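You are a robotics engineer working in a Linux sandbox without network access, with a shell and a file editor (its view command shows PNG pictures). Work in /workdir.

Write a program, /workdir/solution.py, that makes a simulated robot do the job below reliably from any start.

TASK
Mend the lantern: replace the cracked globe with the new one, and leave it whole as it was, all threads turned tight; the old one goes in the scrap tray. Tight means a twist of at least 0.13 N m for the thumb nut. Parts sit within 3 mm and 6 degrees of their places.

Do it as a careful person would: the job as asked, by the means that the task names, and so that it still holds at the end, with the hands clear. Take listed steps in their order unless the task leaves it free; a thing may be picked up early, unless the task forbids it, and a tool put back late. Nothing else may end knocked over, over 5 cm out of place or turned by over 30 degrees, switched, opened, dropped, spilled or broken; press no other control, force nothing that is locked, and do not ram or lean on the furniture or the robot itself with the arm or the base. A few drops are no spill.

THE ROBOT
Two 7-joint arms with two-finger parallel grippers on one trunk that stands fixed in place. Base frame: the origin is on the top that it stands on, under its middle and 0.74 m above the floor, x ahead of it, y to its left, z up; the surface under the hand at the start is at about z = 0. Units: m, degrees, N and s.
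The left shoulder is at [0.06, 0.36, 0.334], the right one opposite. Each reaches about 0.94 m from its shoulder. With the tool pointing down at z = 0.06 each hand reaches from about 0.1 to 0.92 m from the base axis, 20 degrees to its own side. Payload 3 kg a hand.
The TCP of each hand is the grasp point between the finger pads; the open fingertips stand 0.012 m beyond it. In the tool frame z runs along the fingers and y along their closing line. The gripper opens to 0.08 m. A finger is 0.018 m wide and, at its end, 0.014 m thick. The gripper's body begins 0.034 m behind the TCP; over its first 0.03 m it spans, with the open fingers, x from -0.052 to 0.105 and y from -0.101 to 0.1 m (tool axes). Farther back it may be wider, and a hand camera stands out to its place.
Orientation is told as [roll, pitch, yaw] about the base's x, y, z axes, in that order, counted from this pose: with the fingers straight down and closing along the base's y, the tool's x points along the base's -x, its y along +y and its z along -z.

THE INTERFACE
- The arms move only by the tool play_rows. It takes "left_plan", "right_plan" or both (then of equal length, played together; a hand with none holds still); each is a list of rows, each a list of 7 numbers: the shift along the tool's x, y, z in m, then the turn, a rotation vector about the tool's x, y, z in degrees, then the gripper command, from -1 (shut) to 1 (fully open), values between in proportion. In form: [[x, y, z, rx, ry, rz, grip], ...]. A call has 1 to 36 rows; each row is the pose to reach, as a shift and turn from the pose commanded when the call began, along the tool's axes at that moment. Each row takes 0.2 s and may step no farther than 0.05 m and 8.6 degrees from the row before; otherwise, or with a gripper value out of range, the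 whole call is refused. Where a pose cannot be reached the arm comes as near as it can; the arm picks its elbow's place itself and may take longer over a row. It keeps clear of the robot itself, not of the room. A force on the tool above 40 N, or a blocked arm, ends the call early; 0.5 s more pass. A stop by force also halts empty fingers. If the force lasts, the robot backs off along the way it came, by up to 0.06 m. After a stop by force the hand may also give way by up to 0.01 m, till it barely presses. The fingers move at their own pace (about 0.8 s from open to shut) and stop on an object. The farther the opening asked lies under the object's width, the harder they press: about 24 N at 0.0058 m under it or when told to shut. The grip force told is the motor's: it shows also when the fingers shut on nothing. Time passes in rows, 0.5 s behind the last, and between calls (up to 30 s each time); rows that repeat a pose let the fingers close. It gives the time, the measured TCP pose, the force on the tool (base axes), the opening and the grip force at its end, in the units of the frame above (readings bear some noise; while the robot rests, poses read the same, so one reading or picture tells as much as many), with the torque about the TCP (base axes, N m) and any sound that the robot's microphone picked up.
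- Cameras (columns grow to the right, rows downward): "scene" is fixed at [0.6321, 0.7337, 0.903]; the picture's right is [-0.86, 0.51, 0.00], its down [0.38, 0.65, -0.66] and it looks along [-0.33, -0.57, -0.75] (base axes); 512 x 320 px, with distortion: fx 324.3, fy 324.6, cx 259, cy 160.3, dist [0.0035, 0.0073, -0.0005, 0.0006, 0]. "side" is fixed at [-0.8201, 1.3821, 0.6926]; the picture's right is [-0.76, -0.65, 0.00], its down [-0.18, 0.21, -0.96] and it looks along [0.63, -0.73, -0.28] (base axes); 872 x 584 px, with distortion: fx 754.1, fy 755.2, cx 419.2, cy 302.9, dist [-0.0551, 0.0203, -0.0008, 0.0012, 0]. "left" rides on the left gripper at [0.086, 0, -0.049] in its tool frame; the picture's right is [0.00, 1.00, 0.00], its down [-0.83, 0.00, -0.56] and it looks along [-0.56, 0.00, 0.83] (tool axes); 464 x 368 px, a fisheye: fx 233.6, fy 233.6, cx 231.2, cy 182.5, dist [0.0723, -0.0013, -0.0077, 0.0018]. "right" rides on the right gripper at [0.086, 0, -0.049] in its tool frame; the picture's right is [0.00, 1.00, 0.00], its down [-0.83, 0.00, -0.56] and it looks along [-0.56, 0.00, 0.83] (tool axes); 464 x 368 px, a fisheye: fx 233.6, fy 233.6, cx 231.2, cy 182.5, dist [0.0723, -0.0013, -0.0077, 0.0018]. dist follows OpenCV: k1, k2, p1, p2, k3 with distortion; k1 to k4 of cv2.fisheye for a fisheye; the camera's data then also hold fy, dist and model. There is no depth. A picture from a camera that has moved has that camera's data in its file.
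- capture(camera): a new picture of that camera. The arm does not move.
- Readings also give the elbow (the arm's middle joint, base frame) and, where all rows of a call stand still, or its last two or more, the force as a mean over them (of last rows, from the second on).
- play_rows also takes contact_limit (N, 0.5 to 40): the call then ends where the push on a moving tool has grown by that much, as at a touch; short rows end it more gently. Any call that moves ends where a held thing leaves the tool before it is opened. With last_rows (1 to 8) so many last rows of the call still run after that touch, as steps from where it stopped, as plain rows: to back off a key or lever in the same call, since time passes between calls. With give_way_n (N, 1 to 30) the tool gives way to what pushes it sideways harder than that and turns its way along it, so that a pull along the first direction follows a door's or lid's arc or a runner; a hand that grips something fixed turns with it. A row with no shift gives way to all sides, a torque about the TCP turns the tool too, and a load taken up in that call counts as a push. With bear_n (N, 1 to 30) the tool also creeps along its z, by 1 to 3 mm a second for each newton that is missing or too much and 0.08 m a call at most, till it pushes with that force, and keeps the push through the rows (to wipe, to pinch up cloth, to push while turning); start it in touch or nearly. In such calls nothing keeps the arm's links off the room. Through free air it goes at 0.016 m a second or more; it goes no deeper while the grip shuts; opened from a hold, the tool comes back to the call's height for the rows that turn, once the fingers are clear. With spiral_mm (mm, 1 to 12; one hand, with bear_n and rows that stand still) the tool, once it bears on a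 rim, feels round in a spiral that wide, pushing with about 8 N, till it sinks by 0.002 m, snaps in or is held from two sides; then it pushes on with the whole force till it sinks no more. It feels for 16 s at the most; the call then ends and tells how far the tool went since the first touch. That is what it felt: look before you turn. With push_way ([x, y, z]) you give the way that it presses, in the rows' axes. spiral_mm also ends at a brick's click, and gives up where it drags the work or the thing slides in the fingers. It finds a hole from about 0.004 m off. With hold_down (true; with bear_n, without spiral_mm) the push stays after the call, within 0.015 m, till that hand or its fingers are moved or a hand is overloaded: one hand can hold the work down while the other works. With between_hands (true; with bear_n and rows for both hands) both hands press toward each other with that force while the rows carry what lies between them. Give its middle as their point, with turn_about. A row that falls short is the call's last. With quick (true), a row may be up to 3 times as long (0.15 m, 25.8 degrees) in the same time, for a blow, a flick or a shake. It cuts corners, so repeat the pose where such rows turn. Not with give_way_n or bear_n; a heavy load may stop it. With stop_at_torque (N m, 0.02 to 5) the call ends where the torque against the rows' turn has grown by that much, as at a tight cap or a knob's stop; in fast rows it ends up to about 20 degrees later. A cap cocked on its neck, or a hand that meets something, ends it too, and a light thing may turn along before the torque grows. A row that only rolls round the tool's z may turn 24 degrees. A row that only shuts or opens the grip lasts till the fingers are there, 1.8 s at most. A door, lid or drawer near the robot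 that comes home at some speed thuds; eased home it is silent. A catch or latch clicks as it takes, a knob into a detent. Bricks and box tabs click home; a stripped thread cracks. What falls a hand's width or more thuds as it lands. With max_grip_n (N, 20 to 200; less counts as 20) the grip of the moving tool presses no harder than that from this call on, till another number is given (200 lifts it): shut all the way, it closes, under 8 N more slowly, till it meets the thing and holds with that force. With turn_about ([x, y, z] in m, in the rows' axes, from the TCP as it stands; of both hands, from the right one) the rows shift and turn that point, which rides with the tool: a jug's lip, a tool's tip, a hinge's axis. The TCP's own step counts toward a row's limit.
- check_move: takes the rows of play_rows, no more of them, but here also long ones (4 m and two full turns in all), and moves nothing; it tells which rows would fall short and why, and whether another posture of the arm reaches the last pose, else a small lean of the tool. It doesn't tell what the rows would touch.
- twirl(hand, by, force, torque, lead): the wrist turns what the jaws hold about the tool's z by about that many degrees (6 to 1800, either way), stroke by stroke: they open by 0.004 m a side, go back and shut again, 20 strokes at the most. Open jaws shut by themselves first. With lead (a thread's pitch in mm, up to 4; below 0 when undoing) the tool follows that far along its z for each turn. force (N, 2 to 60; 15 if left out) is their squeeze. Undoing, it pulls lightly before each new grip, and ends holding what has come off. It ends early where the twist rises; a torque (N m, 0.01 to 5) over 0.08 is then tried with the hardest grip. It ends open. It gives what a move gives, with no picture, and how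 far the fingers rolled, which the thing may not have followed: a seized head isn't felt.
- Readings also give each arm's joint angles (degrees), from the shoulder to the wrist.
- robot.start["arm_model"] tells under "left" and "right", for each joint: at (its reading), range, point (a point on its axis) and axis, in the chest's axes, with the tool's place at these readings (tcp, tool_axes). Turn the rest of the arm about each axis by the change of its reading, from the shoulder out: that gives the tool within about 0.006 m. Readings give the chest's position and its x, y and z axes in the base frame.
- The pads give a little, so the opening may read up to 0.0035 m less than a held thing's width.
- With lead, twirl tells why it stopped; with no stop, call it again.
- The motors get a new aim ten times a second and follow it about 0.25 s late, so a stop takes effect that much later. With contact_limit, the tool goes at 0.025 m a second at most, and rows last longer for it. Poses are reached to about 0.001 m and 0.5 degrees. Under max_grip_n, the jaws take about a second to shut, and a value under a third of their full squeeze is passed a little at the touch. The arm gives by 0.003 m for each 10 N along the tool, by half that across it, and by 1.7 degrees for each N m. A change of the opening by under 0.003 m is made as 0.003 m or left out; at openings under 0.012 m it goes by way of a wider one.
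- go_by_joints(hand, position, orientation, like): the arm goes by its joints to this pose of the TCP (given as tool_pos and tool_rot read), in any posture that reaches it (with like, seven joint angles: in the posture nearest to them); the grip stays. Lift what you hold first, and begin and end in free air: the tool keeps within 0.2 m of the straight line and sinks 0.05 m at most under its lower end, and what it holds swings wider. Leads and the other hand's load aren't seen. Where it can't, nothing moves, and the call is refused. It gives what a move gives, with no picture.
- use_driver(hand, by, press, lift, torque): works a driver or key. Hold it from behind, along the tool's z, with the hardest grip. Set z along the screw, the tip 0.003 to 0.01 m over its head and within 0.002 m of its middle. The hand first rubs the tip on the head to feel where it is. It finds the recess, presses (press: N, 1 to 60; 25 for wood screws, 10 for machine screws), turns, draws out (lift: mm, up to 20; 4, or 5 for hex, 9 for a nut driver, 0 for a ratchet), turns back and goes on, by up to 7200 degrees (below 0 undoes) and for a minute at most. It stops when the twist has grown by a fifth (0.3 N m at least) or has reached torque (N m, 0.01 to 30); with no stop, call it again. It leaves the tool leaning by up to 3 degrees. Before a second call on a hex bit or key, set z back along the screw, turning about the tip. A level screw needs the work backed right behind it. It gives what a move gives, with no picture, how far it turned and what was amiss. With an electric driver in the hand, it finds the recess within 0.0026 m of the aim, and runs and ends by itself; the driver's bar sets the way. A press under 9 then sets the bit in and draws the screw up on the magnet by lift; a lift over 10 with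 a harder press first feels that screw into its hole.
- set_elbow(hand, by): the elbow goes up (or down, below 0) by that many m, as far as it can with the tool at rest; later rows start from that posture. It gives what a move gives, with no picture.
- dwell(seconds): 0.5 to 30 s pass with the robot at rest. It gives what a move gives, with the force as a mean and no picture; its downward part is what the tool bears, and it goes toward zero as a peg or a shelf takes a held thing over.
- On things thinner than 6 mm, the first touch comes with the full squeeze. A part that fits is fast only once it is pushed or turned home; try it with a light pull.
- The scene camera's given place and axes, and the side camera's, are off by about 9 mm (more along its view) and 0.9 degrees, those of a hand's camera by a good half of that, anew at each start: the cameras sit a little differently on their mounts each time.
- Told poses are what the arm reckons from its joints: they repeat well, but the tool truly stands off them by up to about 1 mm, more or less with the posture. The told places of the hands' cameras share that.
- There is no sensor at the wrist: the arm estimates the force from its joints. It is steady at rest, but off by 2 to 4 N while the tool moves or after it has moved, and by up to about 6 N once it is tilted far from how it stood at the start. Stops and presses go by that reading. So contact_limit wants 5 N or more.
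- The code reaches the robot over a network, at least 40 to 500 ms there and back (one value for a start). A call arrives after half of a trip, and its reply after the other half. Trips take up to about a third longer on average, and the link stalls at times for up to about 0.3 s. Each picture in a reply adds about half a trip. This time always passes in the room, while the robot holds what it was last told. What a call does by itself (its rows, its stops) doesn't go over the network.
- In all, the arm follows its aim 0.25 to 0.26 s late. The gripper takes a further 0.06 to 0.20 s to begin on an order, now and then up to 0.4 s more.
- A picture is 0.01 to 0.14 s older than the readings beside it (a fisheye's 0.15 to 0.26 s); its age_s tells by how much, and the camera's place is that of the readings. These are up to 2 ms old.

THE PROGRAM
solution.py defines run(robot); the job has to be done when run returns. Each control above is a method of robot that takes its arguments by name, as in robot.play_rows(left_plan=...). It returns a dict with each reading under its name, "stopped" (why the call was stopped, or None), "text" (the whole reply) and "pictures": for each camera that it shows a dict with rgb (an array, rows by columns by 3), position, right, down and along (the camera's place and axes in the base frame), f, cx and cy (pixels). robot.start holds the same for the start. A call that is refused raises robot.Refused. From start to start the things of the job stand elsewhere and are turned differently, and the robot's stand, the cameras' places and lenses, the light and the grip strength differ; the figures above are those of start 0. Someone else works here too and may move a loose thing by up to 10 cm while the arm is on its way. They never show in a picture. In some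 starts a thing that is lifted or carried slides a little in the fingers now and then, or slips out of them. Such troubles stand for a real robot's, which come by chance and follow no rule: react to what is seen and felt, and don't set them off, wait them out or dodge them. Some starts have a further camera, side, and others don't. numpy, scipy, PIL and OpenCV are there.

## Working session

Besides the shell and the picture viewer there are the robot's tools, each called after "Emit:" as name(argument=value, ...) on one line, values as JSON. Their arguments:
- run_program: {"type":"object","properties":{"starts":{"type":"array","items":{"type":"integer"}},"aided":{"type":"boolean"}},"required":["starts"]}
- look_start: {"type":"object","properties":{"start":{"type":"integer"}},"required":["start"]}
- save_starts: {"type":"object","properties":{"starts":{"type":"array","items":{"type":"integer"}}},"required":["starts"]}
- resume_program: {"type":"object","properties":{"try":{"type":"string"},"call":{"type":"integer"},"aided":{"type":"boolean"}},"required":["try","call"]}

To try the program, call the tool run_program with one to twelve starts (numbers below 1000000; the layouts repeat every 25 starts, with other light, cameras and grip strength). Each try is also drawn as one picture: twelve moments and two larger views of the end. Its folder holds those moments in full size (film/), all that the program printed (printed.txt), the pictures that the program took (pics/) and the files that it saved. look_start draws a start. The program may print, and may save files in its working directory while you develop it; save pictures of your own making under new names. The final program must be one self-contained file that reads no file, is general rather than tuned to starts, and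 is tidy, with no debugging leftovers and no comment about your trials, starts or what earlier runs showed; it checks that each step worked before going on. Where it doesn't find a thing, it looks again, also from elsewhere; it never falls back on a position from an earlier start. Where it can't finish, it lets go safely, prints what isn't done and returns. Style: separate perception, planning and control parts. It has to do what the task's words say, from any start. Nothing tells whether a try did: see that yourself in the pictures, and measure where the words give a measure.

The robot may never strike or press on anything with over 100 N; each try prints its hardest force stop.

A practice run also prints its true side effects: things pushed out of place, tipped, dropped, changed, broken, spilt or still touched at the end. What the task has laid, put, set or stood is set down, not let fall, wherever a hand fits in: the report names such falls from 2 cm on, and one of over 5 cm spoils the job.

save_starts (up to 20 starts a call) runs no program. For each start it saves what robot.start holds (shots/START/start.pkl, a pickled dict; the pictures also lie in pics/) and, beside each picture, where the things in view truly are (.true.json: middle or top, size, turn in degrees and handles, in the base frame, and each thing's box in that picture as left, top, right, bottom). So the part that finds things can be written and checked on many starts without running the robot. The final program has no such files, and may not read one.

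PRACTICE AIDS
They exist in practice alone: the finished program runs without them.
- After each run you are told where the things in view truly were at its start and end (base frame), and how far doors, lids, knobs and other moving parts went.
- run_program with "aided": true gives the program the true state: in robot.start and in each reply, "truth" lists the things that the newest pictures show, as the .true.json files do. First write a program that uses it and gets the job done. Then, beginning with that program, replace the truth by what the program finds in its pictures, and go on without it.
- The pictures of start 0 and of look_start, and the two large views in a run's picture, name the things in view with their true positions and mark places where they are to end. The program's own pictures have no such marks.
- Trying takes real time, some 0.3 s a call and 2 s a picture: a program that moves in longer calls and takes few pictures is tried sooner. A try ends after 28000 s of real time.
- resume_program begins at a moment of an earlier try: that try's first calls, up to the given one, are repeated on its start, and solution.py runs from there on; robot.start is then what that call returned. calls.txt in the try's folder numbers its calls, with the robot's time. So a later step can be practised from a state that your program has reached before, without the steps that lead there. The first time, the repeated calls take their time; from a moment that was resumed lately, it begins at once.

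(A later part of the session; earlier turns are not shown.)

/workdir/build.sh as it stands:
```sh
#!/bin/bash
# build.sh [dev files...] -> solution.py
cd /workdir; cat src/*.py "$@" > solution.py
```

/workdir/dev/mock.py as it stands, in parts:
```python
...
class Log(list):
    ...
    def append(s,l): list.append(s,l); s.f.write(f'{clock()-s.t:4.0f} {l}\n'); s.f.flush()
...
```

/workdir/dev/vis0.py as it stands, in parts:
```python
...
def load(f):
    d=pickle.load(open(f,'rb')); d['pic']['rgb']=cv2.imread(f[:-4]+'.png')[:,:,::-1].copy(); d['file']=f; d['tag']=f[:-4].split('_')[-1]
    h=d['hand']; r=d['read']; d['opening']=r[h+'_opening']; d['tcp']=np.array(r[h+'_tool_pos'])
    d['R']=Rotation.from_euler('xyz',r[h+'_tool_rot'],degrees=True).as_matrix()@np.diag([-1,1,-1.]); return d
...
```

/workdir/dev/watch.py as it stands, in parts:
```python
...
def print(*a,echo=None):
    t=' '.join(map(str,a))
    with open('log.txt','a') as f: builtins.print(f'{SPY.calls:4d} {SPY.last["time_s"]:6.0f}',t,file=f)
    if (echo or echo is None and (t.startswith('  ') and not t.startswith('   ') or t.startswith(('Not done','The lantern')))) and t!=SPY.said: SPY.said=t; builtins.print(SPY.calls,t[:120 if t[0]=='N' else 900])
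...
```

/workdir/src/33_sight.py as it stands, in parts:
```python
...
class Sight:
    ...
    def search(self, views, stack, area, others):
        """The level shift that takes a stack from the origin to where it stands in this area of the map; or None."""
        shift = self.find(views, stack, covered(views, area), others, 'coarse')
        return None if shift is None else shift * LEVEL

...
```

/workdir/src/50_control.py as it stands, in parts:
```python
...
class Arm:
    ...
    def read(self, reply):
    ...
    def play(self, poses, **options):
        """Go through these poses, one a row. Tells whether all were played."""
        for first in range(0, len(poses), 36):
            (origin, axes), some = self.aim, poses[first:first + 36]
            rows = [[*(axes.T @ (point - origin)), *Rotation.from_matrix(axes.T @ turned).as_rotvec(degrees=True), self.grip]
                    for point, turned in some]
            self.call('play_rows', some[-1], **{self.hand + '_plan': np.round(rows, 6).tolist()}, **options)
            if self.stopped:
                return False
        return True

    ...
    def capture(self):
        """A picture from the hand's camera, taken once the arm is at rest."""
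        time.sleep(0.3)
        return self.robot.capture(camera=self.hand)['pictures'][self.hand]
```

```bash
cd /workdir; sed -n 250,440p src/40_planning.py; sed -n 30,121p src/10_things.py
```

```text
class Planner:
    """Finds ways to move parts.

    slack scales the margins that they have to keep. failed lists the parts and plans that did not work out.
    """

    def __init__(self, world, random, slack=1., failed=()):
        self.world, self.random, self.slack, self.failed = world, random, slack, failed

    def postures(self, hand, points, headings, tilt, tries, **check):
        """Postures that put the tool at one of the points, with the heading that belongs to it."""
        points, headings = np.repeat(points, tries, 0), np.repeat(headings, tries).astype(float)
        seeds = self.random.uniform([-120, -60, -120, 60, -140, 20, -170], [120, 80, 120, 165, 140, 150, 80],
                                    (len(headings), 7))
        ways = Ways(self.world, hand, self.slack, joints=seeds)
        ways = ways.arrive(points, headings, np.full(len(ways), float(tilt)), 25, **check)
        return ways.take(np.unique(np.round(ways['joints'] / 12), axis=0, return_index=True)[1])

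    def pick_ways(self, hand, part, grasp):
        """Ways to come down on the part and take hold of it."""
        foot = self.world.feet[part]
        there = self.world.things_at(foot)
        headings, tries = np.arange(0., 360., 7.5 if grasp.tilt > 45 else 15), 40
        if grasp.spin is not None:
            headings, tries = np.array([self.world.lying[part][0] + grasp.spin]), 300
        ways = self.postures(hand, grasp_point(foot, headings, grasp), headings, grasp.tilt, tries, skip=there)
        ways = ways.follow(look_point(foot, ways['heading'], grasp), skip=there)
        ways = ways.follow(entry_point(ways['point']), skip=there)
        ways = ways.take(entry=ways['joints'], first=ways['heading'])
        for place in (look_point, grasp_point):
            ways = ways.follow(place(foot, ways['heading'], grasp), skip=there)
        hindrance = np.zeros(len(ways))
        for thing, plan in self.failed:
            hindrance += 4 * (thing is part and plan.hand == hand) * (np.abs(ways['entry'] - plan.entry).max(1) < 40)
        return ways.take(held=ways['joints'], hindrance=hindrance)

    def stops(self, ways, part, grasp):
        """The corners of the ways' carrying paths, as the TCP's place with the turn and the pitch up to there (n, 5, 5).

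        Unless it is a high one, a path keeps low while it is not over the lantern.
        """
        foot, put = self.world.feet[part], grasp.put or grasp
        goal, turn, high = ways['goal'], ways['turn'], ways['high'] | bool(grasp.put or part in self.world.cramped)
        off, onto = (LANTERN in self.world.things_at(place) for place in (foot, goal[0]))
        low = max(OVER_TABLE, 0.025 + foot[2] * (not off), 0.025 + goal[0, 2] * (not onto))
        first, second = (np.where(over, OVER_ROD + max(put.height, part.height), low + put.height)[:, None] * UP
                         for over in (off | high & (not onto), np.full(len(high), onto)))
        near = np.minimum(BESIDE / (1e-6 + np.linalg.norm((goal - foot) * LEVEL, axis=1)), 1)
        share = np.where(high, not onto, near if off else 1 - near * onto)
        early = np.where(high, not onto, not off) * turn
        out = ways['point'] + self.world.way_out(part)
        end = grasp_point(goal, ways['heading'] + turn, put) * LEVEL
        bend = (out + share[:, None] * (end - out)) * LEVEL
        points = np.stack([out, out * LEVEL + first, bend + first, bend + second, end + second], 1)
        turns = np.column_stack([0 * turn, 0 * turn, early, 0 * turn, turn - early])
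        return np.dstack([points, turns, np.outer(put.tilt - ways['tilt'], [0, 0, 1, 0, 0])])

    def carry_ways(self, ways, part, grasp, goals, turns, count):
        """Ways on from a hold of the part: up, across to one of the goals, down and away."""
        foot, put = self.world.feet[part], grasp.put or grasp
        there, carried = self.world.things_at(foot), self.world.riders(part)
        which, goal, turn, high = np.indices((len(ways), len(goals), len(turns), 2)).reshape(4, -1)
        length = np.linalg.norm(goals[goal, :2] - foot[:2], axis=1) / 0.12 + np.abs(turns[turn]) / 120
        effort = length + high * (1.5 + length / 2)
        chosen = np.argsort(length + high + 1.5 * np.log(self.random.exponential(size=len(effort))))[:count]
        ways = ways.take(which[chosen], goal=goals[goal[chosen]], turn=turns[turn[chosen]], high=high[chosen] > 0,
                         effort=effort[chosen])
        ways = ways.take(stops=self.stops(ways, part, grasp))
        for index in range(5):
            stop, check = ways['stops'][:, index], dict(skip=there) if index < 2 else dict(skip=carried, load=(part, put))
            ways = ways.follow(stop[:, :3], stop[:, 3], stop[:, 4], **check)
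        at_goal = self.world.things_at(goals[0]) + carried
        ways = ways.follow(grasp_point(ways['goal'], ways['heading'], put), skip=at_goal, load=(part, put))
        ways = ways.take(placed=ways['joints'])
        ways = ways.follow(look_point(ways['goal'], ways['heading'], put), skip=at_goal)
        return ways.follow(entry_point(ways['point']), skip=at_goal)

    def all_ways(self, part, grasps, goals, turns=ANY_TURN):
        """For each grasp and hand that can take the part to one of the goals, the ways to do so."""
        for grasp in grasps if len(goals) else ():
            for hand in HANDS:
                ways = self.pick_ways(hand, part, grasp)
                if len(ways):
                    ways = self.carry_ways(ways.best(80), part, grasp, np.array(goals), np.array(turns, float), 2000)
                if len(ways):
                    yield grasp, ways

    def transfer(self, part, grasps, goals, postures, turns=ANY_TURN):
        """The best way to take the part to one of the goals, or None. postures tells how the arms stand now."""
        plans = []
        for grasp, ways in self.all_ways(part, grasps, goals, turns):
            cost = ways['effort'] + np.abs(ways['entry'] - postures[ways.hand]).max(1) / 150
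            way = ways.best(1, cost).first()
            balls = arm_balls(ways.hand, np.array([way['held'], way['placed']]))[0]
            lanes = np.concatenate([balls, np.tile(BALL_RADIUS[:, None], (2, 1, 1))], 2).reshape(-1, 4)
            merit = (ways.merit() - cost).max() - abs(grasp.tilt) / 20
            plans.append(Plan(ways.hand, grasp, way['entry'], way['first'], merit, way['goal'], way['joints'], lanes))
        return max(plans, key=lambda plan: plan.merit, default=None)

    def taking(self, part, grasp, swing=False):
        """The best way just to take hold of the part, with room to roll the hand if swing is asked for; or None."""
        plans = []
        for hand in HANDS:
            ways = self.pick_ways(hand, part, grasp)
            ways = (ways.with_swing(skip=self.world.stack(part)) if swing else ways).best(1)
            if len(ways):
                plans.append(Plan(hand, grasp, ways['entry'][0], ways['first'][0], ways.merit()[0]))
        return max(plans, key=lambda plan: plan.merit, default=None)

    def spots_in_reach(self, part, grasps, goal, spots):
        """Those of the spots from which the part could be taken to the goal."""
        planner = Planner(self.world.changed({part: goal}), self.random, self.slack)
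        found = [ways['goal'][ways.merit() > ways.merit().max() - 2] for _, ways in planner.all_ways(part, grasps, spots)]
        return np.unique(np.concatenate(found), axis=0) if found else spots[:0]

    def roomy_spots(self, part, grasp, heading):
        """Other spots than its own, on which a hand could take the part with this grasp and heading."""
        spots = self.world.free_spots(part)
        points = grasp_point(spots[np.linalg.norm(spots - self.world.feet[part], axis=1) > 0.03], heading, grasp)
        headings = np.full(len(points), heading)
        found = [self.postures(hand, points, headings, grasp.tilt, 10, skip=[part])['point'] for hand in HANDS]
        return np.unique(np.concatenate(found), axis=0) - grasp_point(0, heading, grasp)

    def share_out_table(self, postures):
        """A spot for each part, such that none is in the way when another goes on or off the lantern.

        The new globe keeps its place if it can.
        """
        lantern, place = self.world.feet[LANTERN], self.world.feet[NEW_GLOBE]
        for keep_place, slack in ((True, 1), (False, 1), (True, 0.5), (False, 0.5), (True, 0.5), (False, 0.5)):
            world = self.world.changed({part: None for part in self.world.feet if part.fit})
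            planner, lanes, spots = Planner(world, self.random, slack), [(*place, NEW_GLOBE.radius + 0.03)], {}
            for part in (NEW_GLOBE, OLD_GLOBE, GUARD, HOOD, NUT):
                choices = [world.free_spots(part, lanes)]
                if part is NEW_GLOBE:
                    choices = [place[None] if keep_place else planner.spots_in_reach(part, part.loose, place, choices[0])]
                if part is OLD_GLOBE:
                    tray = world.feet[TRAY] + TRAY_FLOOR * UP
                    choices.insert(0, planner.spots_in_reach(part, part.loose, tray, choices[0]))
                world.feet[part] = lantern + part.seat * UP
                plan = first_plan(planner.transfer(part, [part.fit], goals, postures) for goals in choices)
                if plan is None:
                    break
                spots[part] = world.feet[part] = plan.goal
                lanes += list(plan.lanes)
            else:
                return spots
        return {}

    def route(self, hand, start, goal, **check):
        """Postures that lead from start to goal, straight in the joints from each to the next; or None."""
        ends = np.array([start, goal])
        room = self.world.clearance(hand, ends, **check).min()
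        margin = min(0.03, 0.8 * room, room - 0.002)
        floor = min(NUT.seat + NUT.height, arm_balls(hand, ends)[0][:, 9:, 2].min() - 0.02)

        def clear(a, b):
            a, b = np.broadcast_arrays(a, b)
            good = np.ones(len(a), bool)
            for share in self.random.permutation(np.linspace(0, 1, int(np.abs(a - b).max(initial=0) / 3) + 2)):
                if good.any():
                    joints = (a + share * (b - a))[good]
                    good[good] = ((self.world.clearance(hand, joints, **check) > margin)
                                  & (arm_balls(hand, joints)[0][:, 9:, 2].min(1) > floor))
            return good

        if clear(ends[:1], goal)[0]:
            return [goal]
        for spread in (15, 30, 45, 60, 60, 90, 90):
            vias = start + self.random.uniform(0, 1, (200, 1)) * (goal - start) + self.random.normal(0, spread, (200, 7))
            vias = np.clip(vias, JOINT_MIN + 15, JOINT_MAX - 15)
            tcp = arm_balls(hand, vias)[1]
            vias = vias[(tcp[:, 2] < 0.8) & (tcp[:, 0] > -0.1)]
            first, second = vias[clear(start, vias)], vias[clear(vias, goal)]
            pairs = np.array([(a, b) for a in first for b in second]).reshape(-1, 2, 7)
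            length = np.linalg.norm(np.diff(pairs, axis=1, prepend=ends[None, :1].repeat(len(pairs), 0),
                                            append=ends[None, 1:].repeat(len(pairs), 0)), axis=2).sum(1)
            pairs = pairs[np.argsort(length)[:150]]
            for a, b in pairs[clear(pairs[:, 0], pairs[:, 1])][:1]:
                return [a, b, goal]
        return None


    shape: tuple
    seat: float = 0.        # height of its foot in the lantern
    meets: float = 0.       # and where, on its way down, it first needs to be in line
    width: float = 0.       # between the pads
    fit: Grasp = None       # the grasp that passes it over the rod
    loose: tuple = ()       # grasps that serve away from the rod

    def middle(self, lean):
        """The height of the part's middle when it rests with its axis leaning so far from upright."""
        sin, cos = np.abs(np.sin(np.radians(lean))), np.cos(np.radians(lean))
        rims = [(drum.radius, height) for drum in self.shape for height in (drum.bottom, drum.top)] + [(0, 0)]
        return np.max([radius * sin + (self.height / 2 - height) * cos for radius, height in rims], 0)


def tilted(height):
    """Grasps from above, the straightest first."""
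    return tuple(Grasp(tilt, height, 0.002 * (tilt > 30)) for tilt in (0, 20, -25, 40))


TRAY_FLOOR = 0.004
LEAD = 0.00125 / 360    # how far the nut rises for each degree
THREAD = 2160.          # the turn from the thread's start to the nut's seat
NUT = Part('thumb nut', 0.016, 0.020, (Drum(.016, .006, .016, 'black'), Drum(.012, .02, .02)),
           0.176, 0.19, 0.031, Grasp(0, 0.0155), tilted(0.0155))
HOOD = Part('hood', 0.046, 0.036,
            (Drum(.046, .002, .006, 'green'), Drum(.018, .02, .034, 'green'), Drum(.016, .036, .036), Drum(.0043, .036, .036)),
            0.140, 0.183, 0.0355, Grasp(0, 0.034), tilted(0.035))
GUARD = Part('guard', 0.0375, 0.097,
             (Drum(.0128, .085, .097, 'pale'), Drum(.0043, .097, .097),
              *(Drum(radius, height, height) for radius in (.033, .036) for height in (.003, .045))),
             0.052, 0.106, 0.0253, Grasp(75, 0.101, 0.002), tilted(0.104))
REFLECTOR = Part('reflector', 0.029, 0.021,
                 (Drum(.0288, .0093, .0093, 'pale'), Drum(.0108, .012, .021, 'pale'), Drum(.0045, .021, .021)),
                 0.115, 0.19, 0.0215, Grasp(75, 0.023, 0.002), (Grasp(0, 0.023),))
NEW_GLOBE = Part('new globe', 0.028, 0.070, (Drum(.0281, 0, .07, 'glass'), Drum(.0255, .07, .07)),
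                 0.052, 0.062, 0.0555, Grasp(75, 0.053, 0.003), tilted(0.057))
GLOBE_RIM = (Drum(.0281, .07, .07), Drum(.0255, .07, .07))    # all of the clear globe that shows before the lantern
OLD_GLOBE = replace(NEW_GLOBE, name='cracked globe', shape=(Drum(.0281, 0, .07, 'amber'), Drum(.0255, .07, .07)))
LANTERN = Part('lantern', 0.05, 0.06, (Drum(.0443, .002, .04, 'green'), Drum(.0405, .049, .049), Drum(.0213, .0595, .0595)))
ROD = Part('rod', 0.006, 0.19, (Drum(.0035, .112, .19),))
TRAY = Part('tray', 0.088, 0.035, (Drum(.08, .033, .033, 'red', False),))
WHOLE = (LANTERN, ROD, OLD_GLOBE, REFLECTOR, GUARD, HOOD, NUT)    # the lantern as it is found


@dataclass(frozen=True)
class Fall:
    """How a part lies when it has fallen over."""
    lean: float     # of its axis from upright
    looks: Part
    rights: tuple   # grasps that stand it up, or from which the other hand can take it by its top
    shifts: tuple   # grasps that only move it to where there is more room


def on_its_side(part, shape, lean, pinches, spins, height, **jaws):
    """The fall of a part that one hand can stand up. A pinch is a height along its axis and a tilt of the fingers.

    With the fingers closing along its axis, at this height over the table, the part can only be shifted.
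    """
    def grasp(pinch, tilt, angle):
        up, (a, t) = pinch - part.height / 2, np.radians([angle, tilt])
        return Grasp(tilt, part.middle(angle) + up * np.cos(a) + 0.003 * np.cos(t), 0.003 * np.sin(t) - up * np.sin(a))

    def grasps(to):
        return tuple(replace(grasp(pinch, tilt, lean), spin=spin, put=grasp(pinch, tilt + lean - to, to))
                     for pinch, tilt in pinches for spin in spins)

    along = (Grasp(tilt, height, **jaws) for tilt in (0, 20, 35))
    along = tuple(replace(grasp, spin=spin, put=grasp) for grasp in along for spin in (-90, 90))
    return Fall(lean, replace(part, shape=shape), grasps(0), grasps(lean)[:len(spins)] + along)


def on_its_top(part, shape, grasps, **jaws):
    """The fall of a part that lands upside down, where it shows this shape."""
    grasps = tuple(replace(grasp, put=replace(grasp, **jaws), **jaws) for grasp in grasps)
    return Fall(180, replace(part, shape=shape), grasps[:1], grasps)


CAGE = (Drum(.0128, .097, .097), Drum(.034, 0, .004), Drum(.034, .0415, .0455), Drum(.002, .005, .08, 'table', False),
        *(Drum(.002, .002, .082, offset=(x, y, 0)) for x in (-.025, .025) for y in (-.025, .025)))
ASKEW_GRASPS = tuple(Grasp(0, 0.0255, spin=spin) for spin in (0, 180))    # of a leaning reflector, across its lean
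GLOBE_PINCHES = ((0.052, -15), (0.058, -5), (0.058, -23))
FALLS = {NEW_GLOBE: on_its_side(NEW_GLOBE, (Drum(.0281, 0, .07, 'pale'),), 90, GLOBE_PINCHES, (0, 180), 0.052, width=0.069),
         OLD_GLOBE: on_its_side(OLD_GLOBE, OLD_GLOBE.shape[:1], 90, GLOBE_PINCHES, (0, 180), 0.052, width=0.069),
         GUARD: on_its_side(GUARD, CAGE, 105, ((0.099, -20),), (0,), 0.066, width=0.0037, ajar=0.035),
         HOOD: on_its_top(HOOD, (Drum(.046, .001, .001), Drum(.018, .009, .009), Drum(.0043, .009, .009),
                                 Drum(.04, .0091, .036, 'green', False)), (Grasp(0, 0.0445),), width=0.058, ajar=0.047),
         REFLECTOR: on_its_top(REFLECTOR, (Drum(.021, 0, 0, 'pale'), Drum(.0045, 0, 0), Drum(.0238, .0085, .0085),
                                           Drum(.0288, .0093, .0093, 'pale'), Drum(.0108, .021, .021)),
                               tilted(0.019), width=0.0565),
         NUT: on_its_top(NUT, (Drum(.005, 0, 0), Drum(.009, 0, .006, 'black'), *NUT.shape), NUT.loose)}
```

```bash
cd /workdir; ls -l --time-style=full-iso runs/058_start1011/pics | awk '{print $7,$9}' | cut -c1-8,19- | sed -n '2~30p'; ls -l --time-style=full-iso runs/058_start1011 runs/058_start1000| awk '{print $7,$9}' | cut -c1-8,19-; cat runs/058_start1011/pics/050*.json | head -c 600; ls runs/058_start1011/pics | grep png | tr '\n' ' ' | cut -c1-2500
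```

```text
00:00:00 000_left.json
00:00:00 066_left.json
00:00:00 196_left.json
00:00:00 294_right.json
00:00:00 375_right.json
00:00:00 434_right.json
00:00:00 487_right.json
00:00:00 566_right.json
00:00:00 618_right.json
00:00:00 678_right.json
00:00:00 743_right.json
00:00:00 802_right.json
00:00:00 859_right.json
00:00:00 920_right.json
 
 
00:00:00 calls.txt
18:20:25 film
00:00:00 film.png
18:19:49 pics
18:19:59 printed.txt
17:50:03 solution.py
 
 
 
00:00:00 calls.txt
18:23:19 film
00:00:00 film.png
18:22:40 pics
18:22:47 printed.txt
17:50:48 solution.py
{"position": [0.3673, -0.1686, 0.2397], "right": [0.8655, -0.501, -0.0035], "down": [-0.4128, -0.7172, 0.5614], "along": [-0.2838, -0.4844, -0.8275], "f": 233.6, "cx": 231.2, "cy": 182.5, "fy": 233.6, "dist": [0.0723, -0.0013, -0.0077, 0.0018], "model": "fisheye", "age_s": 0.221}000_left.png 000_right.png 000_scene.png 000_side.png 010_right.png 013_right.png 017_right.png 020_right.png 027_left.png 031_left.png 034_left.png 039_left.png 045_left.png 050_left.png 057_left.png 066_left.png 075_left.png 086_left.png 096_left.png 105_left.png 114_left.png 124_left.png 133_left.png 142_left.png 151_left.png 157_left.png 166_left.png 173_left.png 181_left.png 188_left.png 196_left.png 200_left.png 207_left.png 215_left.png 218_left.png 230_left.png 239_right.png 252_right.png 256_right.png 258_right.png 270_right.png 276_right.png 278_right.png 281_right.png 283_right.png 294_right.png 299_right.png 301_right.png 304_right.png 306_right.png 321_right.png 326_right.png 333_right.png 338_right.png 340_right.png 349_right.png 354_right.png 358_right.png 360_right.png 371_right.png 375_right.png 380_right.png 383_right.png 386_right.png 389_right.png 395_left.png 398_left.png 401_left.png 404_left.png 406_left.png 409_left.png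 411_left.png 414_left.png 419_left.png 429_right.png 434_right.png 438_right.png 441_right.png 445_right.png 451_left.png 454_left.png 456_left.png 459_left.png 466_right.png 469_right.png 472_right.png 475_right.png 477_right.png 480_right.png 484_right.png 487_right.png 493_right.png 496_right.png 499_right.png 506_right.png 512_left.png 515_left.png 518_left.png 522_left.png 524_left.png 527_left.png 536_right.png 551_right.png 557_right.png 562_right.png 566_right.png 570_right.png 572_right.png 575_right.png 581_left.png 584_left.png 586_left.png 589_left.png 597_right.png 600_right.png 604_right.png 607_right.png 610_right.png 613_right.png 615_right.png 618_right.png 622_right.png 626_right.png 629_right.png 633_right.png 642_left.png 645_left.png 648_left.png 653_left.png 655_left.png 658_left.png 666_right.png 669_right.png 671_right.png 674_right.png 678_right.png 681_right.png 685_right.png 689_right.png 694_left.png 697_left.png 699_left.png 703_left.png 709_right.png 713_right.png 719_right.png 724_right.png 728_right.png 735_left.png 740_right.png 743_right.png 748_right.png 751_right.png 754_right.png 758_right.png 763_left.png 766_left.png 769_left.png 773_left.png 776_left.png 779_left.png 781_left.png 785_left.png 794_right.png 798_right.png 802_right.png 807_right.png 810_right.png 814_right.png 819_left.png 822_left.png 824_left.png 828_left.png 834_right.png 837_right.png 842_right.png 845_right.png 850_right.png 853_right.png 856_right.png 859_right.png 862_right.png 866_right.png 869_right.png 
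```

```bash
cd /workdir
python3 - <<'E'
import json,glob,re
for s in (1000,1006,1008,1011):
    d=f'runs/058_start{s}'
    calls=[l.split() for l in open(d+'/calls.txt')]
    print(s, len(calls))
    pics=sorted(glob.glob(d+'/pics/*_[lr]*.json'), key=lambda f:int(f.split('/')[-1].split('_')[0]))
    out=[]
    for f in pics:
        n=int(f.split('/')[-1].split('_')[0]); j=json.load(open(f))
        if {1000:290,1006:300,1008:330,1011:355}[s]<n<{1000:390,1006:420,1008:470,1011:400}[s]: out.append(f"{n}{f.split('_')[-1][0]}({j['position'][0]:.2f},{j['position'][1]:.2f},{j['position'][2]:.2f})")
    print(' '.join(out))
E
sed -n 378,392p runs/058_start1011/calls.txt; cat dev/watch.py | head -90
```

```text
1000 624
298r(0.13,0.08,0.31) 302r(0.22,-0.00,0.31) 306r(0.26,-0.06,0.34) 308r(0.26,-0.06,0.26) 312r(0.29,0.12,0.34) 314r(0.29,0.12,0.21) 327r(0.22,-0.05,0.20) 332r(0.26,-0.06,0.26) 336r(0.25,-0.03,0.34) 338r(0.25,-0.03,0.29) 343r(0.30,-0.43,0.34) 345r(0.31,-0.43,0.24) 359r(0.25,-0.03,0.29) 364r(0.26,-0.31,0.31) 367r(0.29,-0.19,0.31) 370r(0.23,-0.45,0.33) 372r(0.23,-0.45,0.21) 384r(0.33,-0.26,0.21) 388r(0.26,-0.07,0.34)
1006 710
302l(0.32,0.16,0.33) 304l(0.32,0.16,0.26) 322l(0.24,-0.12,0.31) 325l(0.32,-0.03,0.31) 327l(0.32,-0.03,0.31) 330l(0.41,-0.12,0.31) 336r(0.38,-0.45,0.56) 339r(0.60,-0.28,0.56) 342r(0.32,-0.12,0.56) 345r(0.28,0.10,0.54) 351l(0.38,0.45,0.56) 354l(0.60,0.28,0.56) 357l(0.32,0.12,0.56) 361l(0.28,-0.10,0.54) 365l(0.21,0.47,0.35) 369l(0.49,0.36,0.45) 373r(0.31,-0.51,0.56) 377r(0.55,-0.29,0.56) 379r(0.35,-0.05,0.56) 383r(0.22,0.12,0.54) 390l(0.43,0.40,0.56) 393l(0.67,0.38,0.56) 396l(0.34,0.22,0.56) 399l(0.23,-0.11,0.54) 402l(0.54,0.19,0.35) 410l(0.70,0.47,0.35) 413l(0.41,-0.12,0.31) 416l(0.32,-0.03,0.31)
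1008 1205
336r(-0.03,0.14,0.25) 344r(-0.03,0.14,0.25) 353r(-0.03,0.14,0.25) 361r(-0.04,0.14,0.25) 370r(-0.03,0.14,0.25) 378r(-0.03,0.14,0.25) 384r(-0.03,0.14,0.25) 392r(-0.03,0.14,0.25) 398r(-0.03,0.14,0.25) 405r(-0.03,0.14,0.25) 414r(-0.03,0.14,0.25) 420r(-0.03,0.14,0.25) 426r(-0.03,0.14,0.25) 435r(-0.03,0.14,0.25) 441r(-0.03,0.14,0.25) 449r(-0.03,0.14,0.25) 457r(-0.03,0.14,0.25) 466r(-0.02,0.13,0.31) 469r(0.02,0.12,0.31)
1011 912
358r(0.30,-0.66,0.34) 360r(0.30,-0.66,0.26) 371r(0.24,-0.54,0.31) 375r(0.33,-0.63,0.31) 380r(0.38,-0.45,0.56) 383r(0.60,-0.28,0.56) 386r(0.32,-0.12,0.56) 389r(0.28,0.10,0.54) 395l(0.38,0.45,0.56) 398l(0.60,0.28,0.56)
378 602.4 s go_by_joints
379 604.2 s go_by_joints
380 606.9 s go_by_joints
381 608.7 s go_by_joints
382 610.6 s go_by_joints
383 611.9 s go_by_joints
384 613.9 s go_by_joints
385 614.2 s capture
386 618.2 s go_by_joints
387 619.8 s go_by_joints
388 621.4 s go_by_joints
389 623.0 s go_by_joints
390 623.4 s capture
391 625.2 s go_by_joints
392 626.9 s go_by_joints
# dev harness: the real program, with a log that compares its estimates with the truth (when aided)
import pickle,builtins,traceback
SPY=None
def print(*a,echo=None):
    t=' '.join(map(str,a))
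    with open('log.txt','a') as f: builtins.print(f'{SPY.calls:4d} {SPY.last["time_s"]:6.0f}',t,file=f)
    if (echo or echo is None and (t.startswith('  ') and not t.startswith('   ') or t.startswith(('Not done','The lantern')))) and t!=SPY.said: SPY.said=t; builtins.print(SPY.calls,t[:120 if t[0]=='N' else 900])
NAMES={'thumb nut':'thumb nut','hood':'lantern hood','guard':'wire guard','reflector':'lantern reflector','new globe':'new globe','cracked globe':'cracked globe','lantern':'lantern base','rod':'lantern base','tray':'scrap tray'}
class Spy:
    def __init__(s,robot):
        s.r=robot; s.Refused=robot.Refused; s.start=s.last=robot.start; s.truth={}; s.seen=set(); s.n=s.calls=0; s.job=None; s.file=s.said=''; s.note(robot.start)
    def note(s,rep):
        t=rep.get('truth')
        if t:
            t=t['things'] if isinstance(t,dict) else t; s.seen={x['name'] for x in t}
            for x in t: s.truth[x['name']]=x
            if 'lamp scrap' in s.truth: s.truth['scrap tray']=dict(centre=s.truth['lamp scrap']['top'])
    def __getattr__(s,name):
        def f(**kw):
            s.calls+=1; rep=getattr(s.r,name)(**kw); s.note(rep)
            if rep.get('stopped'): print('      [stop]',name,rep['stopped'][:110])
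            if rep.get('heard'): print('      [heard]',rep['heard'])
            if name=='capture':
                c=kw['camera']; s.n+=1; fs=[x.name for x in traceback.extract_stack()]; H=s.job.handler
                tag=next((t for t,k in(('survey','look_round'),('seek','look_down'),('held','right_load'),('lift','draw_off'),('left','leave'),('look','approach'),('stroke','wind_up'),('base','close_in')) if k in fs),'x')
                s.file=f'p{s.n:03d}_{c[0]}_{tag}'; pic=rep['pictures'][c]; cv2.imwrite(s.file+'.png',pic['rgb'][:,:,::-1])
                meta=dict(feet={k.name:v for k,v in H.world.feet.items()},part=H.load and H.load.part.name,load=H.load and {k.name:v+H.load.foot() for k,v in H.load.stack.items()})
                pickle.dump(dict(pic={k:v for k,v in pic.items() if k!='rgb'},truth=dict(s.truth),seen=s.seen,hand=c,meta=meta,read={k:v for k,v in s.last.items() if k not in('pictures','truth','text','arm_model')}),open(s.file+'.pkl','wb'))
                for p,g in H.world.feet.items():
                    f=true_foot(p); t=s.truth.get(NAMES[p.name],{})
                    if f is not None and NAMES[p.name] in s.seen and p is not ROD and (np.linalg.norm(f-g)>(.012 if p is TRAY else .007) or t.get('tilt',0)>2): print('      [truth]',s.file,p.name,'off',mm(f-g),'tilt',t.get('tilt'))
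            else: s.last=rep
            return rep
        return f
def mm(v): return (np.asarray(v)*1e3).round(1).tolist()
def true_foot(part):
    t=SPY.truth.get(NAMES[part.name])
    if t is None: return None
    c=np.array(t['centre'],float)
    if part is TRAY: return c*LEVEL
    if part in(LANTERN,ROD):
        a=np.radians(t['yaw']); return np.array([c[0]-.003*np.cos(a),c[1]-.003*np.sin(a),0])
    return c-part.height/2*UP
def wrap(cls,name,after,before=None):
    old=getattr(cls,name)
    def new(s,*a,**k):
        b=before and before(s,*a,**k); r=old(s,*a,**k); after(s,r,b,*a,**k); return r
    setattr(cls,name,new)
def yaws():
    T=SPY.truth
    return f"base {T['lantern base']['yaw']} nut {T['thumb nut']['yaw']} rel {(T['thumb nut']['yaw']-T['lantern base']['yaw'])%360} z {T['thumb nut']['centre'][2]}" if 'thumb nut' in T and 'lantern base' in T else ''
_find=Sight.find
def find(views,stack,shifts,others=(),grain='fine'):
    r=_find(views,stack,shifts,others,grain); p=min(stack,key=lambda p:stack[p][2]); f=true_foot(p); top=max(stack,key=lambda q:stack[q][2]+q.height*(q is not ROD))
    print('      find',SPY.file,p.name,len(stack),*(['NONE'] if r is None else ['shift',mm(r),'q',match(views,stack,r[None],grain)[0].round(2),'top',match(views,stack,r[None],grain,top)[0].round(2),'err',f is not None and mm((stack[p]+r-f)[:2])])); return r
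Sight.find=staticmethod(find)
_hold=Sight.hold
def hold(view,stack):
    r=_hold(view,stack); p=next(iter(stack)); f=true_foot(p)
    print('      hold',SPY.file,p.name,mm(r[0]),'lean',round(r[1],1),'true',f is not None and (mm(f-stack[p]),SPY.truth[NAMES[p.name]]['tilt'])); return r
Sight.hold=staticmethod(hold)
wrap(Handler,'approach',lambda *a:0,lambda s,part,plan:print('    ',plan.hand,'tilt',plan.grasp.tilt,'hd',plan.heading,'goal',plan.goal is not None and plan.goal.round(2),'merit',round(plan.merit,1)))
wrap(Handler,'sink',lambda s,r,b,goal,meeting:print('      sink gap',mm(r),'off',mm(s.load.foot()-goal),'force',s.load.arm.force))
wrap(Handler,'carry',lambda *a:0,lambda s,way:print('     carry high',way['high'],'turn',way['turn'],'goal',way['goal'].round(3)))
wrap(Handler,'recover',lambda s,r,b:print('     recovered; missing',[p.name for p in s.missing],'load',s.load and s.load.part.name))
import sys
wrap(Handler,'recover',lambda *a:0,lambda s:sys.exc_info()[0] not in (None,Trouble) and print('CRASH',traceback.format_exc()[-700:],echo=True))
def dump_way(s,r,b,goals,turns):
    if r is None and len(goals):
        a=s.load.arm; W=s.world; n=lambda d:{k.name:v for k,v in d.items()}
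        pickle.dump(dict(field=W.field.astype('f2'),feet=n(W.feet),lying=n(W.lying),cramped=n(W.cramped),hand=a.hand,joints=a.joints,aim=a.aim,tilt=a.tilt,part=s.load.part.name,foot=s.load.foot(),goals=goals,grasp=repr(s.load.grasp)),open(f'way{SPY.calls}.pk','wb'))
wrap(Handler,'way_on',dump_way)
wrap(Arm,'shut_on',lambda s,r,b,part,grasp:part is not NUT and print('      shut',part.name,mm(s.opening)))
wrap(Arm,'seek_hole',lambda s,r,b:print('      seek_hole',mm(s.point-b),SPY.last['text'][:0]),lambda s:s.point)
_fallen=Sight.find_fallen
def find_fallen(views,part,places,leans,grain):
    r=sorted(_fallen(views,part,places,leans,grain),key=lambda e:-e[0]); t=SPY.truth.get(NAMES[part.name],{})
    print('      fallen',SPY.file,part.name,grain,len(views),*[f'{q:.2f} {p[:3].round(3).tolist()} {p[3:].round().tolist()}' for q,p in r[:1+(grain!='fine')]],'true',t.get('centre'),t.get('tilt')); return r
Sight.find_fallen=staticmethod(find_fallen)
wrap(Thread,'stroke',lambda s,r,b,turn,pressed=False:print('      stroke',round(turn),'undone',round(s.undone),'twist',round(r,2),'before:',yaws()))
wrap(Thread,'undo',lambda s,r,b:print('    undone',round(s.undone),yaws()))
wrap(Thread,'tighten',lambda s,r,b:print('    tight',round(s.undone),'from',b,'to',yaws(),echo=bool(SPY.truth)),lambda s:yaws())
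wrap(Job,'look_over',lambda s,r,b:print('    spots',{p.name:f[:2].round(2).tolist() for p,f in s.spots.items()}))
def run(robot):
    global SPY
    SPY=Spy(robot); SPY.job=Job(SPY)
    try: SPY.job.run()
    except Exception: print('CRASH',traceback.format_exc()[-900:],echo=True)
```

```bash
cd /workdir; python3 - <<'E'
import glob,re,collections
c=collections.Counter(); slips=[]
for f in sorted(glob.glob('runs/0[3-5]*/log.txt')):
    run=f.split('/')[1]
    if run[:3] not in('032','044','055','056'): continue
    step=None;high=None;L=open(f).read().splitlines()
    for i,l in enumerate(L):
        t=l[12:]
        if t and t[0]!=' ': step=t
        m=re.search(r'carry high (\w+).*goal (.*)',t)
        if m:
            high=m.group(1); goal=m.group(2)
            if run[:3] in('055','056'): c[step,high]+=1
        if 'left the tool' in t and '[stop]' in t:
            nxt=[x[12:].strip() for x in L[i+1:i+40] if x[12:13]!=' ' or '[truth]' in x][:4]
            print(run,step,'| high',high,re.search(r'row \d+',t).group(0),'|',' ; '.join(n.replace('[truth] ','')[:70] for n in nxt))
for k in sorted({k[0] for k in c}): print(k,c[k,'False'],c[k,'True'])
E
```

```text
032_start5 take off the thumb nut | high False row 4 | look for the thumb nut ; p046_r_seek thumb nut off [58.0, 61.0, 0.0] tilt 180 ; p047_r_seek thumb nut off [58.0, 61.0, 0.0] tilt 180 ; stand the thumb nut up
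055_start310 put the cracked globe in the tray | high False row 4 | look for the cracked globe ; p054_l_seek cracked globe off [25.7, 68.5, 0.0] tilt 0 ; p055_l_seek cracked globe off [25.7, 68.5, 0.0] tilt 0 ; put the cracked globe in the tray
056_start308 put on the hood | high True row 4 | look for the hood ; put on the hood ; look for the hood ; p099_r_seek hood off [10.4, -0.9, 0.0] tilt 0
056_start308 put on the hood | high True row 4 | look for the hood ; p099_r_seek hood off [10.4, -0.9, 0.0] tilt 0 ; p100_r_seek hood off [10.4, -0.9, 0.0] tilt 0 ; put on the hood
056_start317 put on the new globe | high False row 9 | look for the new globe ; p042_r_seek new globe off [47.1, -27.7, -7.0] tilt 90 ; p043_r_seek new globe off [47.1, -27.7, -7.0] tilt 90 ; stand the new globe up
056_start318 move the new globe aside | high True row 5 | look for the new globe ; p011_r_seek new globe off [-105.9, 15.5, -7.0] tilt 90 ; p012_r_seek new globe off [-105.9, 15.5, -7.0] tilt 90 ; p013_r_survey new globe off [-105.9, 15.5, -7.0] tilt 90
056_start318 stand the new globe up | high False row 4 | look for the new globe ; p025_l_seek new globe off [-8.2, 5.9, -7.0] tilt 90 ; p026_l_seek new globe off [-8.2, 5.9, -7.0] tilt 90 ; stand the new globe up
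056_start318 stand the new globe up | high False row 1 | look for the new globe ; p033_l_seek new globe off [-32.0, -18.0, 206.0] tilt 114 ; p034_l_seek new globe off [19.0, -32.0, 206.0] tilt 114 ; p035_r_survey new globe off [-245.0, 694.0, 308.0] tilt 157
move the new globe aside 5 3
put on the guard 12 11
put on the hood 18 7
put on the new globe 25 0
put on the reflector 22 1
put on the thumb nut 21 2
put the cracked globe in the tray 21 3
stand the new globe up 4 0
take off the cracked globe 19 4
take off the guard 20 3
take off the hood 18 5
take off the thumb nut 17 6
```

```bash
cd /workdir; sed -n 361,372p runs/058_start1011/calls.txt | tr '\n' ';'; echo; sed -n 305,323p runs/058_start1006/calls.txt | tr '\n' ';'; cat > dev/e71.py <<'E'


def run(robot):
    s = robot.start
    print(s['text'][:900])
    for k in range(4):
        r = robot.capture(camera='scene')
        t = r['truth']; t = t['things'] if isinstance(t, dict) else t
        print(r['time_s'] if 'time_s' in r else '', [(x['name'], x.get('centre'), x.get('tilt')) for x in t if any(w in x['name'] for w in ('guard', 'refl', 'crack'))])
E
./build.sh dev/e71.py
```

```text
361 574.2 s capture;362 576.4 s go_by_joints;363 576.8 s capture;364 578.4 s go_by_joints;365 579.8 s go_by_joints;366 580.2 s capture;367 583.6 s go_by_joints;368 583.9 s capture;369 586.0 s go_by_joints;370 587.5 s go_by_joints;371 587.9 s capture;372 592.4 s go_by_joints;
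305 496.5 s capture;306 498.0 s go_by_joints;307 499.6 s go_by_joints;308 501.9 s go_by_joints;309 503.9 s go_by_joints;310 504.2 s capture;311 506.8 s go_by_joints;312 508.6 s go_by_joints;313 508.9 s capture;314 510.5 s go_by_joints;315 511.9 s go_by_joints;316 512.2 s capture;317 514.1 s go_by_joints;318 515.4 s go_by_joints;319 516.8 s go_by_joints;320 517.2 s capture;321 523.6 s go_by_joints;322 525.0 s go_by_joints;323 526.5 s go_by_joints;
```

```bash
cd /workdir; sed -n 335,362p runs/058_start1011/calls.txt | sed 's/play_rows/P/;s/go_by_joints/G/;s/capture/C/' | tr '\n' ';'; echo; sed -n 275,306p runs/058_start1006/calls.txt | sed 's/play_rows/P/;s/go_by_joints/G/;s/capture/C/'| tr '\n' ';'
```

```text
335 538.5 s G;336 540.0 s G;337 542.3 s G;338 542.7 s C;339 545.0 s G;340 546.7 s G;341 547.1 s C;342 548.6 s G;343 550.0 s G;344 550.4 s C;345 552.0 s G;346 553.5 s G;347 553.8 s C;348 556.1 s G;349 557.6 s G;350 559.9 s G;351 562.5 s G;352 562.8 s C;353 565.4 s G;354 567.0 s G;355 567.4 s C;356 568.9 s G;357 570.2 s G;358 570.5 s C;359 572.3 s G;360 573.9 s G;361 574.2 s C;362 576.4 s G;
275 428.7 s P;276 436.5 s P;277 444.2 s P;278 451.6 s P;279 453.1 s P;280 460.3 s P;281 462.2 s G;282 463.9 s G;283 464.3 s C;284 465.9 s G;285 467.3 s G;286 467.7 s C;287 470.0 s G;288 470.4 s C;289 472.4 s G;290 473.8 s G;291 474.3 s C;292 477.5 s G;293 480.2 s G;294 482.1 s G;295 484.7 s G;296 485.0 s C;297 486.8 s G;298 488.5 s G;299 488.9 s C;300 491.1 s G;301 492.5 s G;302 492.9 s C;303 494.6 s G;304 496.1 s G;305 496.5 s C;306 498.0 s G;
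```

```bash
cd /workdir; sed -n 305,335p runs/058_start1011/calls.txt | sed 's/play_rows/P/;s/go_by_joints/G/;s/capture/C/' | tr '\n' ';'; echo; sed -n 262,276p runs/058_start1006/calls.txt | sed 's/play_rows/P/;s/go_by_joints/G/;s/capture/C/'| tr '\n' ';'
```

```text
305 493.8 s P;306 496.2 s P;307 497.2 s P;308 498.4 s P;309 498.7 s C;310 500.4 s P;311 503.0 s G;312 504.5 s G;313 504.9 s C;314 506.0 s P;315 508.1 s G;316 509.3 s G;317 509.7 s C;318 511.9 s P;319 512.3 s C;320 513.4 s P;321 516.1 s P;322 516.9 s P;323 517.7 s P;324 519.0 s P;325 520.4 s P;326 521.9 s P;327 525.1 s P;328 526.9 s G;329 528.5 s G;330 528.8 s C;331 530.5 s G;332 532.1 s G;333 532.5 s C;334 537.0 s G;335 538.5 s G;
262 408.1 s P;263 412.7 s G;264 414.2 s G;265 414.6 s C;266 416.2 s P;267 416.5 s C;268 417.8 s P;269 420.6 s P;270 421.3 s P;271 422.1 s P;272 423.8 s P;273 425.0 s P;274 426.8 s P;275 428.7 s P;276 436.5 s P;
```

Emit:
resume_program(try="058_start1006", call=275, aided=true)

```text
start 1006: the program ran to its end; ended at 429 s after 4 calls; force stops 0; side effects: lamp reflector on the floor; lamp globe old was dropped, not set down; picture: runs/059_start1006/film.png
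truly, at the start (base frame, m): lantern base middle [0.259, 0.14, 0.095], turned -81.0 degrees; new globe middle [0.084, 0.205, 0.035], turned -97.0 degrees; lantern reflector middle [0.259, 0.142, 0.126], turned -81.0 degrees; wire guard middle [0.259, 0.142, 0.101], turned -81.0 degrees; lantern hood middle [0.259, 0.142, 0.158], turned -81.0 degrees; thumb nut middle [0.259, 0.142, 0.186], turned -81.0 degrees; cracked globe middle [0.259, 0.142, 0.087], turned -81.0 degrees; lamp scrap top [0.194, -0.16, 0.004], turned -72.0 degrees; leaflet middle [0.437, 0.549, 0.133], turned -80.0 degrees; spare globes box middle [0.6, 0.0, 0.045], turned -89.0 degrees; lamp cells box middle [0.6, -0.24, 0.035], turned -92.0 degrees
truly, at the end (base frame, m): lantern base middle [0.254, 0.142, 0.095], turned -58.0 degrees; new globe middle [0.36, 0.061, 0.035], turned -82.0 degrees; lantern reflector middle [0.563, -0.631, -0.54], turned 39.0 degrees; wire guard middle [0.24, 0.001, 0.048], turned -57.0 degrees; lantern hood middle [0.422, 0.181, 0.018], turned -60.0 degrees; thumb nut middle [0.482, 0.09, 0.01], turned 120.0 degrees; cracked globe middle [0.36, -0.115, 0.035], turned -49.0 degrees; lamp scrap top [0.194, -0.16, 0.004], turned -72.0 degrees; scrap tray middle [0.194, -0.16, 0.018], turned -72.0 degrees; spare globes box middle [0.6, 0.0, 0.045], turned -89.0 degrees; lamp cells box middle [0.6, -0.24, 0.035], turned -92.0 degrees
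time_s: 428.7
left_tool_pos: [0.3224, -0.1136, 0.2825]
left_tool_rot: [-0.1, 75.0, 42.7]
left_contact_force: [3.3, 0.6, -2.5]
left_torque: [-0.18, 0.18, -0.36]
left_opening: 0.0118
left_grip_force: 0.0
left_joint angles: [19.0, 13.3, 22.8, 125.2, 71.8, 79.3, 43.7]
left_elbow: [0.1879, 0.282, 0.624]
right_tool_pos: [0.0618, -0.8025, 0.3675]
right_tool_rot: [-0.2, 46.1, -90.2]
right_contact_force: [-1.7, 0.0, 0.5]
right_torque: [-0.34, -0.28, -0.13]
right_opening: 0.0798
right_grip_force: 0.1
right_joint angles: [-86.7, 11.1, -3.4, 98.9, 0.4, 116.1, -0.2]
right_elbow: [0.063, -0.502, 0.6281]
left joints allow a turn about the tool's z of: [250.0, -70.0]
chest position: [-0.0001, -0.0001, 0.334]
chest axes: [[1.0, 0.0, 0.0], [0.0, 1.0, 0.0], [0.0, 0.0, 1.0]]
head pan, tilt: [-5.0, 63.7]
heard: thud, thud, thud
stopped in row 7 (left hand): the held thing left the tool; the commanded pose is
 [('lantern reflector', [0.487, -0.442, 0.039], 102), ('wire guard', [0.24, 0.001, 0.048], 0), ('cracked globe', [0.36, -0.115, 0.035], 0)]
 [('lantern reflector', [0.514, -0.495, -0.002], 79), ('wire guard', [0.24, 0.001, 0.048], 0), ('cracked globe', [0.36, -0.115, 0.035], 0)]
 [('lantern reflector', [0.529, -0.551, -0.142], 83), ('wire guard', [0.24, 0.001, 0.048], 0), ('cracked globe', [0.36, -0.115, 0.035], 0)]
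 [('lantern reflector', [0.555, -0.598, -0.352], 81), ('wire guard', [0.24, 0.001, 0.048], 0), ('cracked globe', [0.36, -0.115, 0.035], 0)]
```

Emit:
resume_program(try="058_start1011", call=324, aided=true)

```text
start 1011: the program ran to its end; ended at 519 s after 4 calls; force stops 0; side effects: lamp guard is still touched; picture: runs/060_start1011/film.png
truly, at the start (base frame, m): lantern base middle [0.325, -0.247, 0.095], turned -65.0 degrees; new globe middle [0.183, -0.146, 0.035], turned -74.0 degrees; wire guard middle [0.324, -0.244, 0.101], turned -65.0 degrees; lantern hood middle [0.324, -0.244, 0.158], turned -65.0 degrees; thumb nut middle [0.324, -0.244, 0.186], turned -65.0 degrees; cracked globe middle [0.324, -0.244, 0.087], turned -65.0 degrees; lamp scrap top [0.246, -0.45, 0.004], turned -85.0 degrees; leaflet middle [0.553, 0.024, 0.133], turned -88.0 degrees; scrap tray middle [0.246, -0.45, 0.018], turned -85.0 degrees
truly, at the end (base frame, m): lantern base middle [0.326, -0.246, 0.095], turned -64.0 degrees; new globe middle [0.325, -0.243, 0.087], turned -60.0 degrees; lantern reflector middle [0.325, -0.243, 0.126], turned -65.0 degrees; wire guard middle [0.239, -0.63, 0.048], turned -64.0 degrees; lantern hood middle [0.36, 0.03, 0.018], turned -34.0 degrees; thumb nut middle [0.361, -0.09, 0.01], turned -150.0 degrees; cracked globe middle [0.253, -0.447, 0.039], turned -79.0 degrees; lamp scrap top [0.246, -0.45, 0.004], turned -85.0 degrees; scrap tray middle [0.246, -0.45, 0.018], turned -85.0 degrees; lamp cells box middle [0.65, -0.64, 0.035], turned -92.0 degrees; line spool middle [0.26, 0.92, 0.029], turned -90.0 degrees
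time_s: 519.0
left_tool_pos: [0.0603, 0.8025, 0.3671]
left_tool_rot: [-0.1, 46.2, 89.8]
left_contact_force: [1.4, 2.2, 0.4]
left_mean force: [1.35, 2.27, 0.46]
left_torque: [-0.01, 0.01, -0.05]
left_opening: 0.0799
left_grip_force: 0.1
left_joint angles: [-87.0, 11.1, -3.3, 99.0, 0.3, 116.1, -0.6]
left_elbow: [0.0629, 0.502, 0.6281]
right_tool_pos: [0.2423, -0.6312, 0.1017]
right_tool_rot: [0.0, 75.1, -30.0]
right_contact_force: [1.3, 0.8, -0.7]
right_mean force: [1.18, 0.26, -0.83]
right_torque: [0.07, 0.01, 0.38]
right_opening: 0.0252
right_grip_force: 29.1
right_joint angles: [-66.6, 36.8, 20.8, 118.7, -22.5, 103.8, 1.8]
right_elbow: [0.187, -0.5791, 0.5412]
right joints allow a turn about the tool's z of: [190.0, -260.0]
chest position: [0.0, -0.0001, 0.3341]
chest axes: [[1.0, 0.0, 0.0], [0.0, 1.0, 0.0], [0.0, 0.0, 1.0]]
 [('lantern reflector', [0.325, -0.243, 0.126], 0), ('wire guard', [0.239, -0.63, 0.048], 0), ('cracked globe', [0.253, -0.447, 0.039], 0)]
 [('lantern reflector', [0.325, -0.243, 0.126], 0), ('wire guard', [0.239, -0.63, 0.048], 0), ('cracked globe', [0.253, -0.447, 0.039], 0)]
 [('lantern reflector', [0.325, -0.243, 0.126], 0), ('wire guard', [0.239, -0.63, 0.048], 0), ('cracked globe', [0.253, -0.447, 0.039], 0)]
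 [('lantern reflector', [0.325, -0.243, 0.126], 0), ('wire guard', [0.239, -0.63, 0.048], 0), ('cracked globe', [0.253, -0.447, 0.039], 0)]
```

```bash
cd /workdir; cp old/solution_ctx9_a.py solution.py; ls -t dev | head -30 | tr '\n' ' '; grep -l share_out_table dev/*.py; ls -d runs/0{32,44,55,56}_* | sed 's/runs\///' | tr '\n' ' '; ls *.pk* dev/*.pk* cache* 2>/dev/null | head
```

```text
e71.py e70.py b_.py tw.pkl a_.py e64.py mounts2.pkl watch.py e63.py e62.py wayd.py t_fall.py terms.py mock.py ov3.py fall.py e61.py e60.py z.py tt.py tight.py roll7.py w3.py w2.py drop.py t_ring2.py t_top.py t_ring.py ov2.py f6.py dev/feas.py
032_start0 032_start10 032_start11 032_start12 032_start14 032_start18 032_start2 032_start21 032_start22 032_start5 032_start7 032_start8 044_start115 044_start116 044_start117 044_start118 044_start119 044_start120 044_start121 044_start122 044_start123 044_start124 044_start126 044_start133 055_start300 055_start302 055_start303 055_start304 055_start305 055_start306 055_start307 055_start309 055_start310 055_start311 055_start312 055_start313 056_start301 056_start308 056_start314 056_start315 056_start316 056_start317 056_start318 056_start319 056_start321 056_start322 056_start323 056_start324 dev/find.pkl
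dev/fing.pkl
dev/fingfit.pkl
dev/maps.pkl
dev/mounts0.pkl
dev/mounts1.pkl
dev/mounts2.pkl
dev/tw.pkl
```

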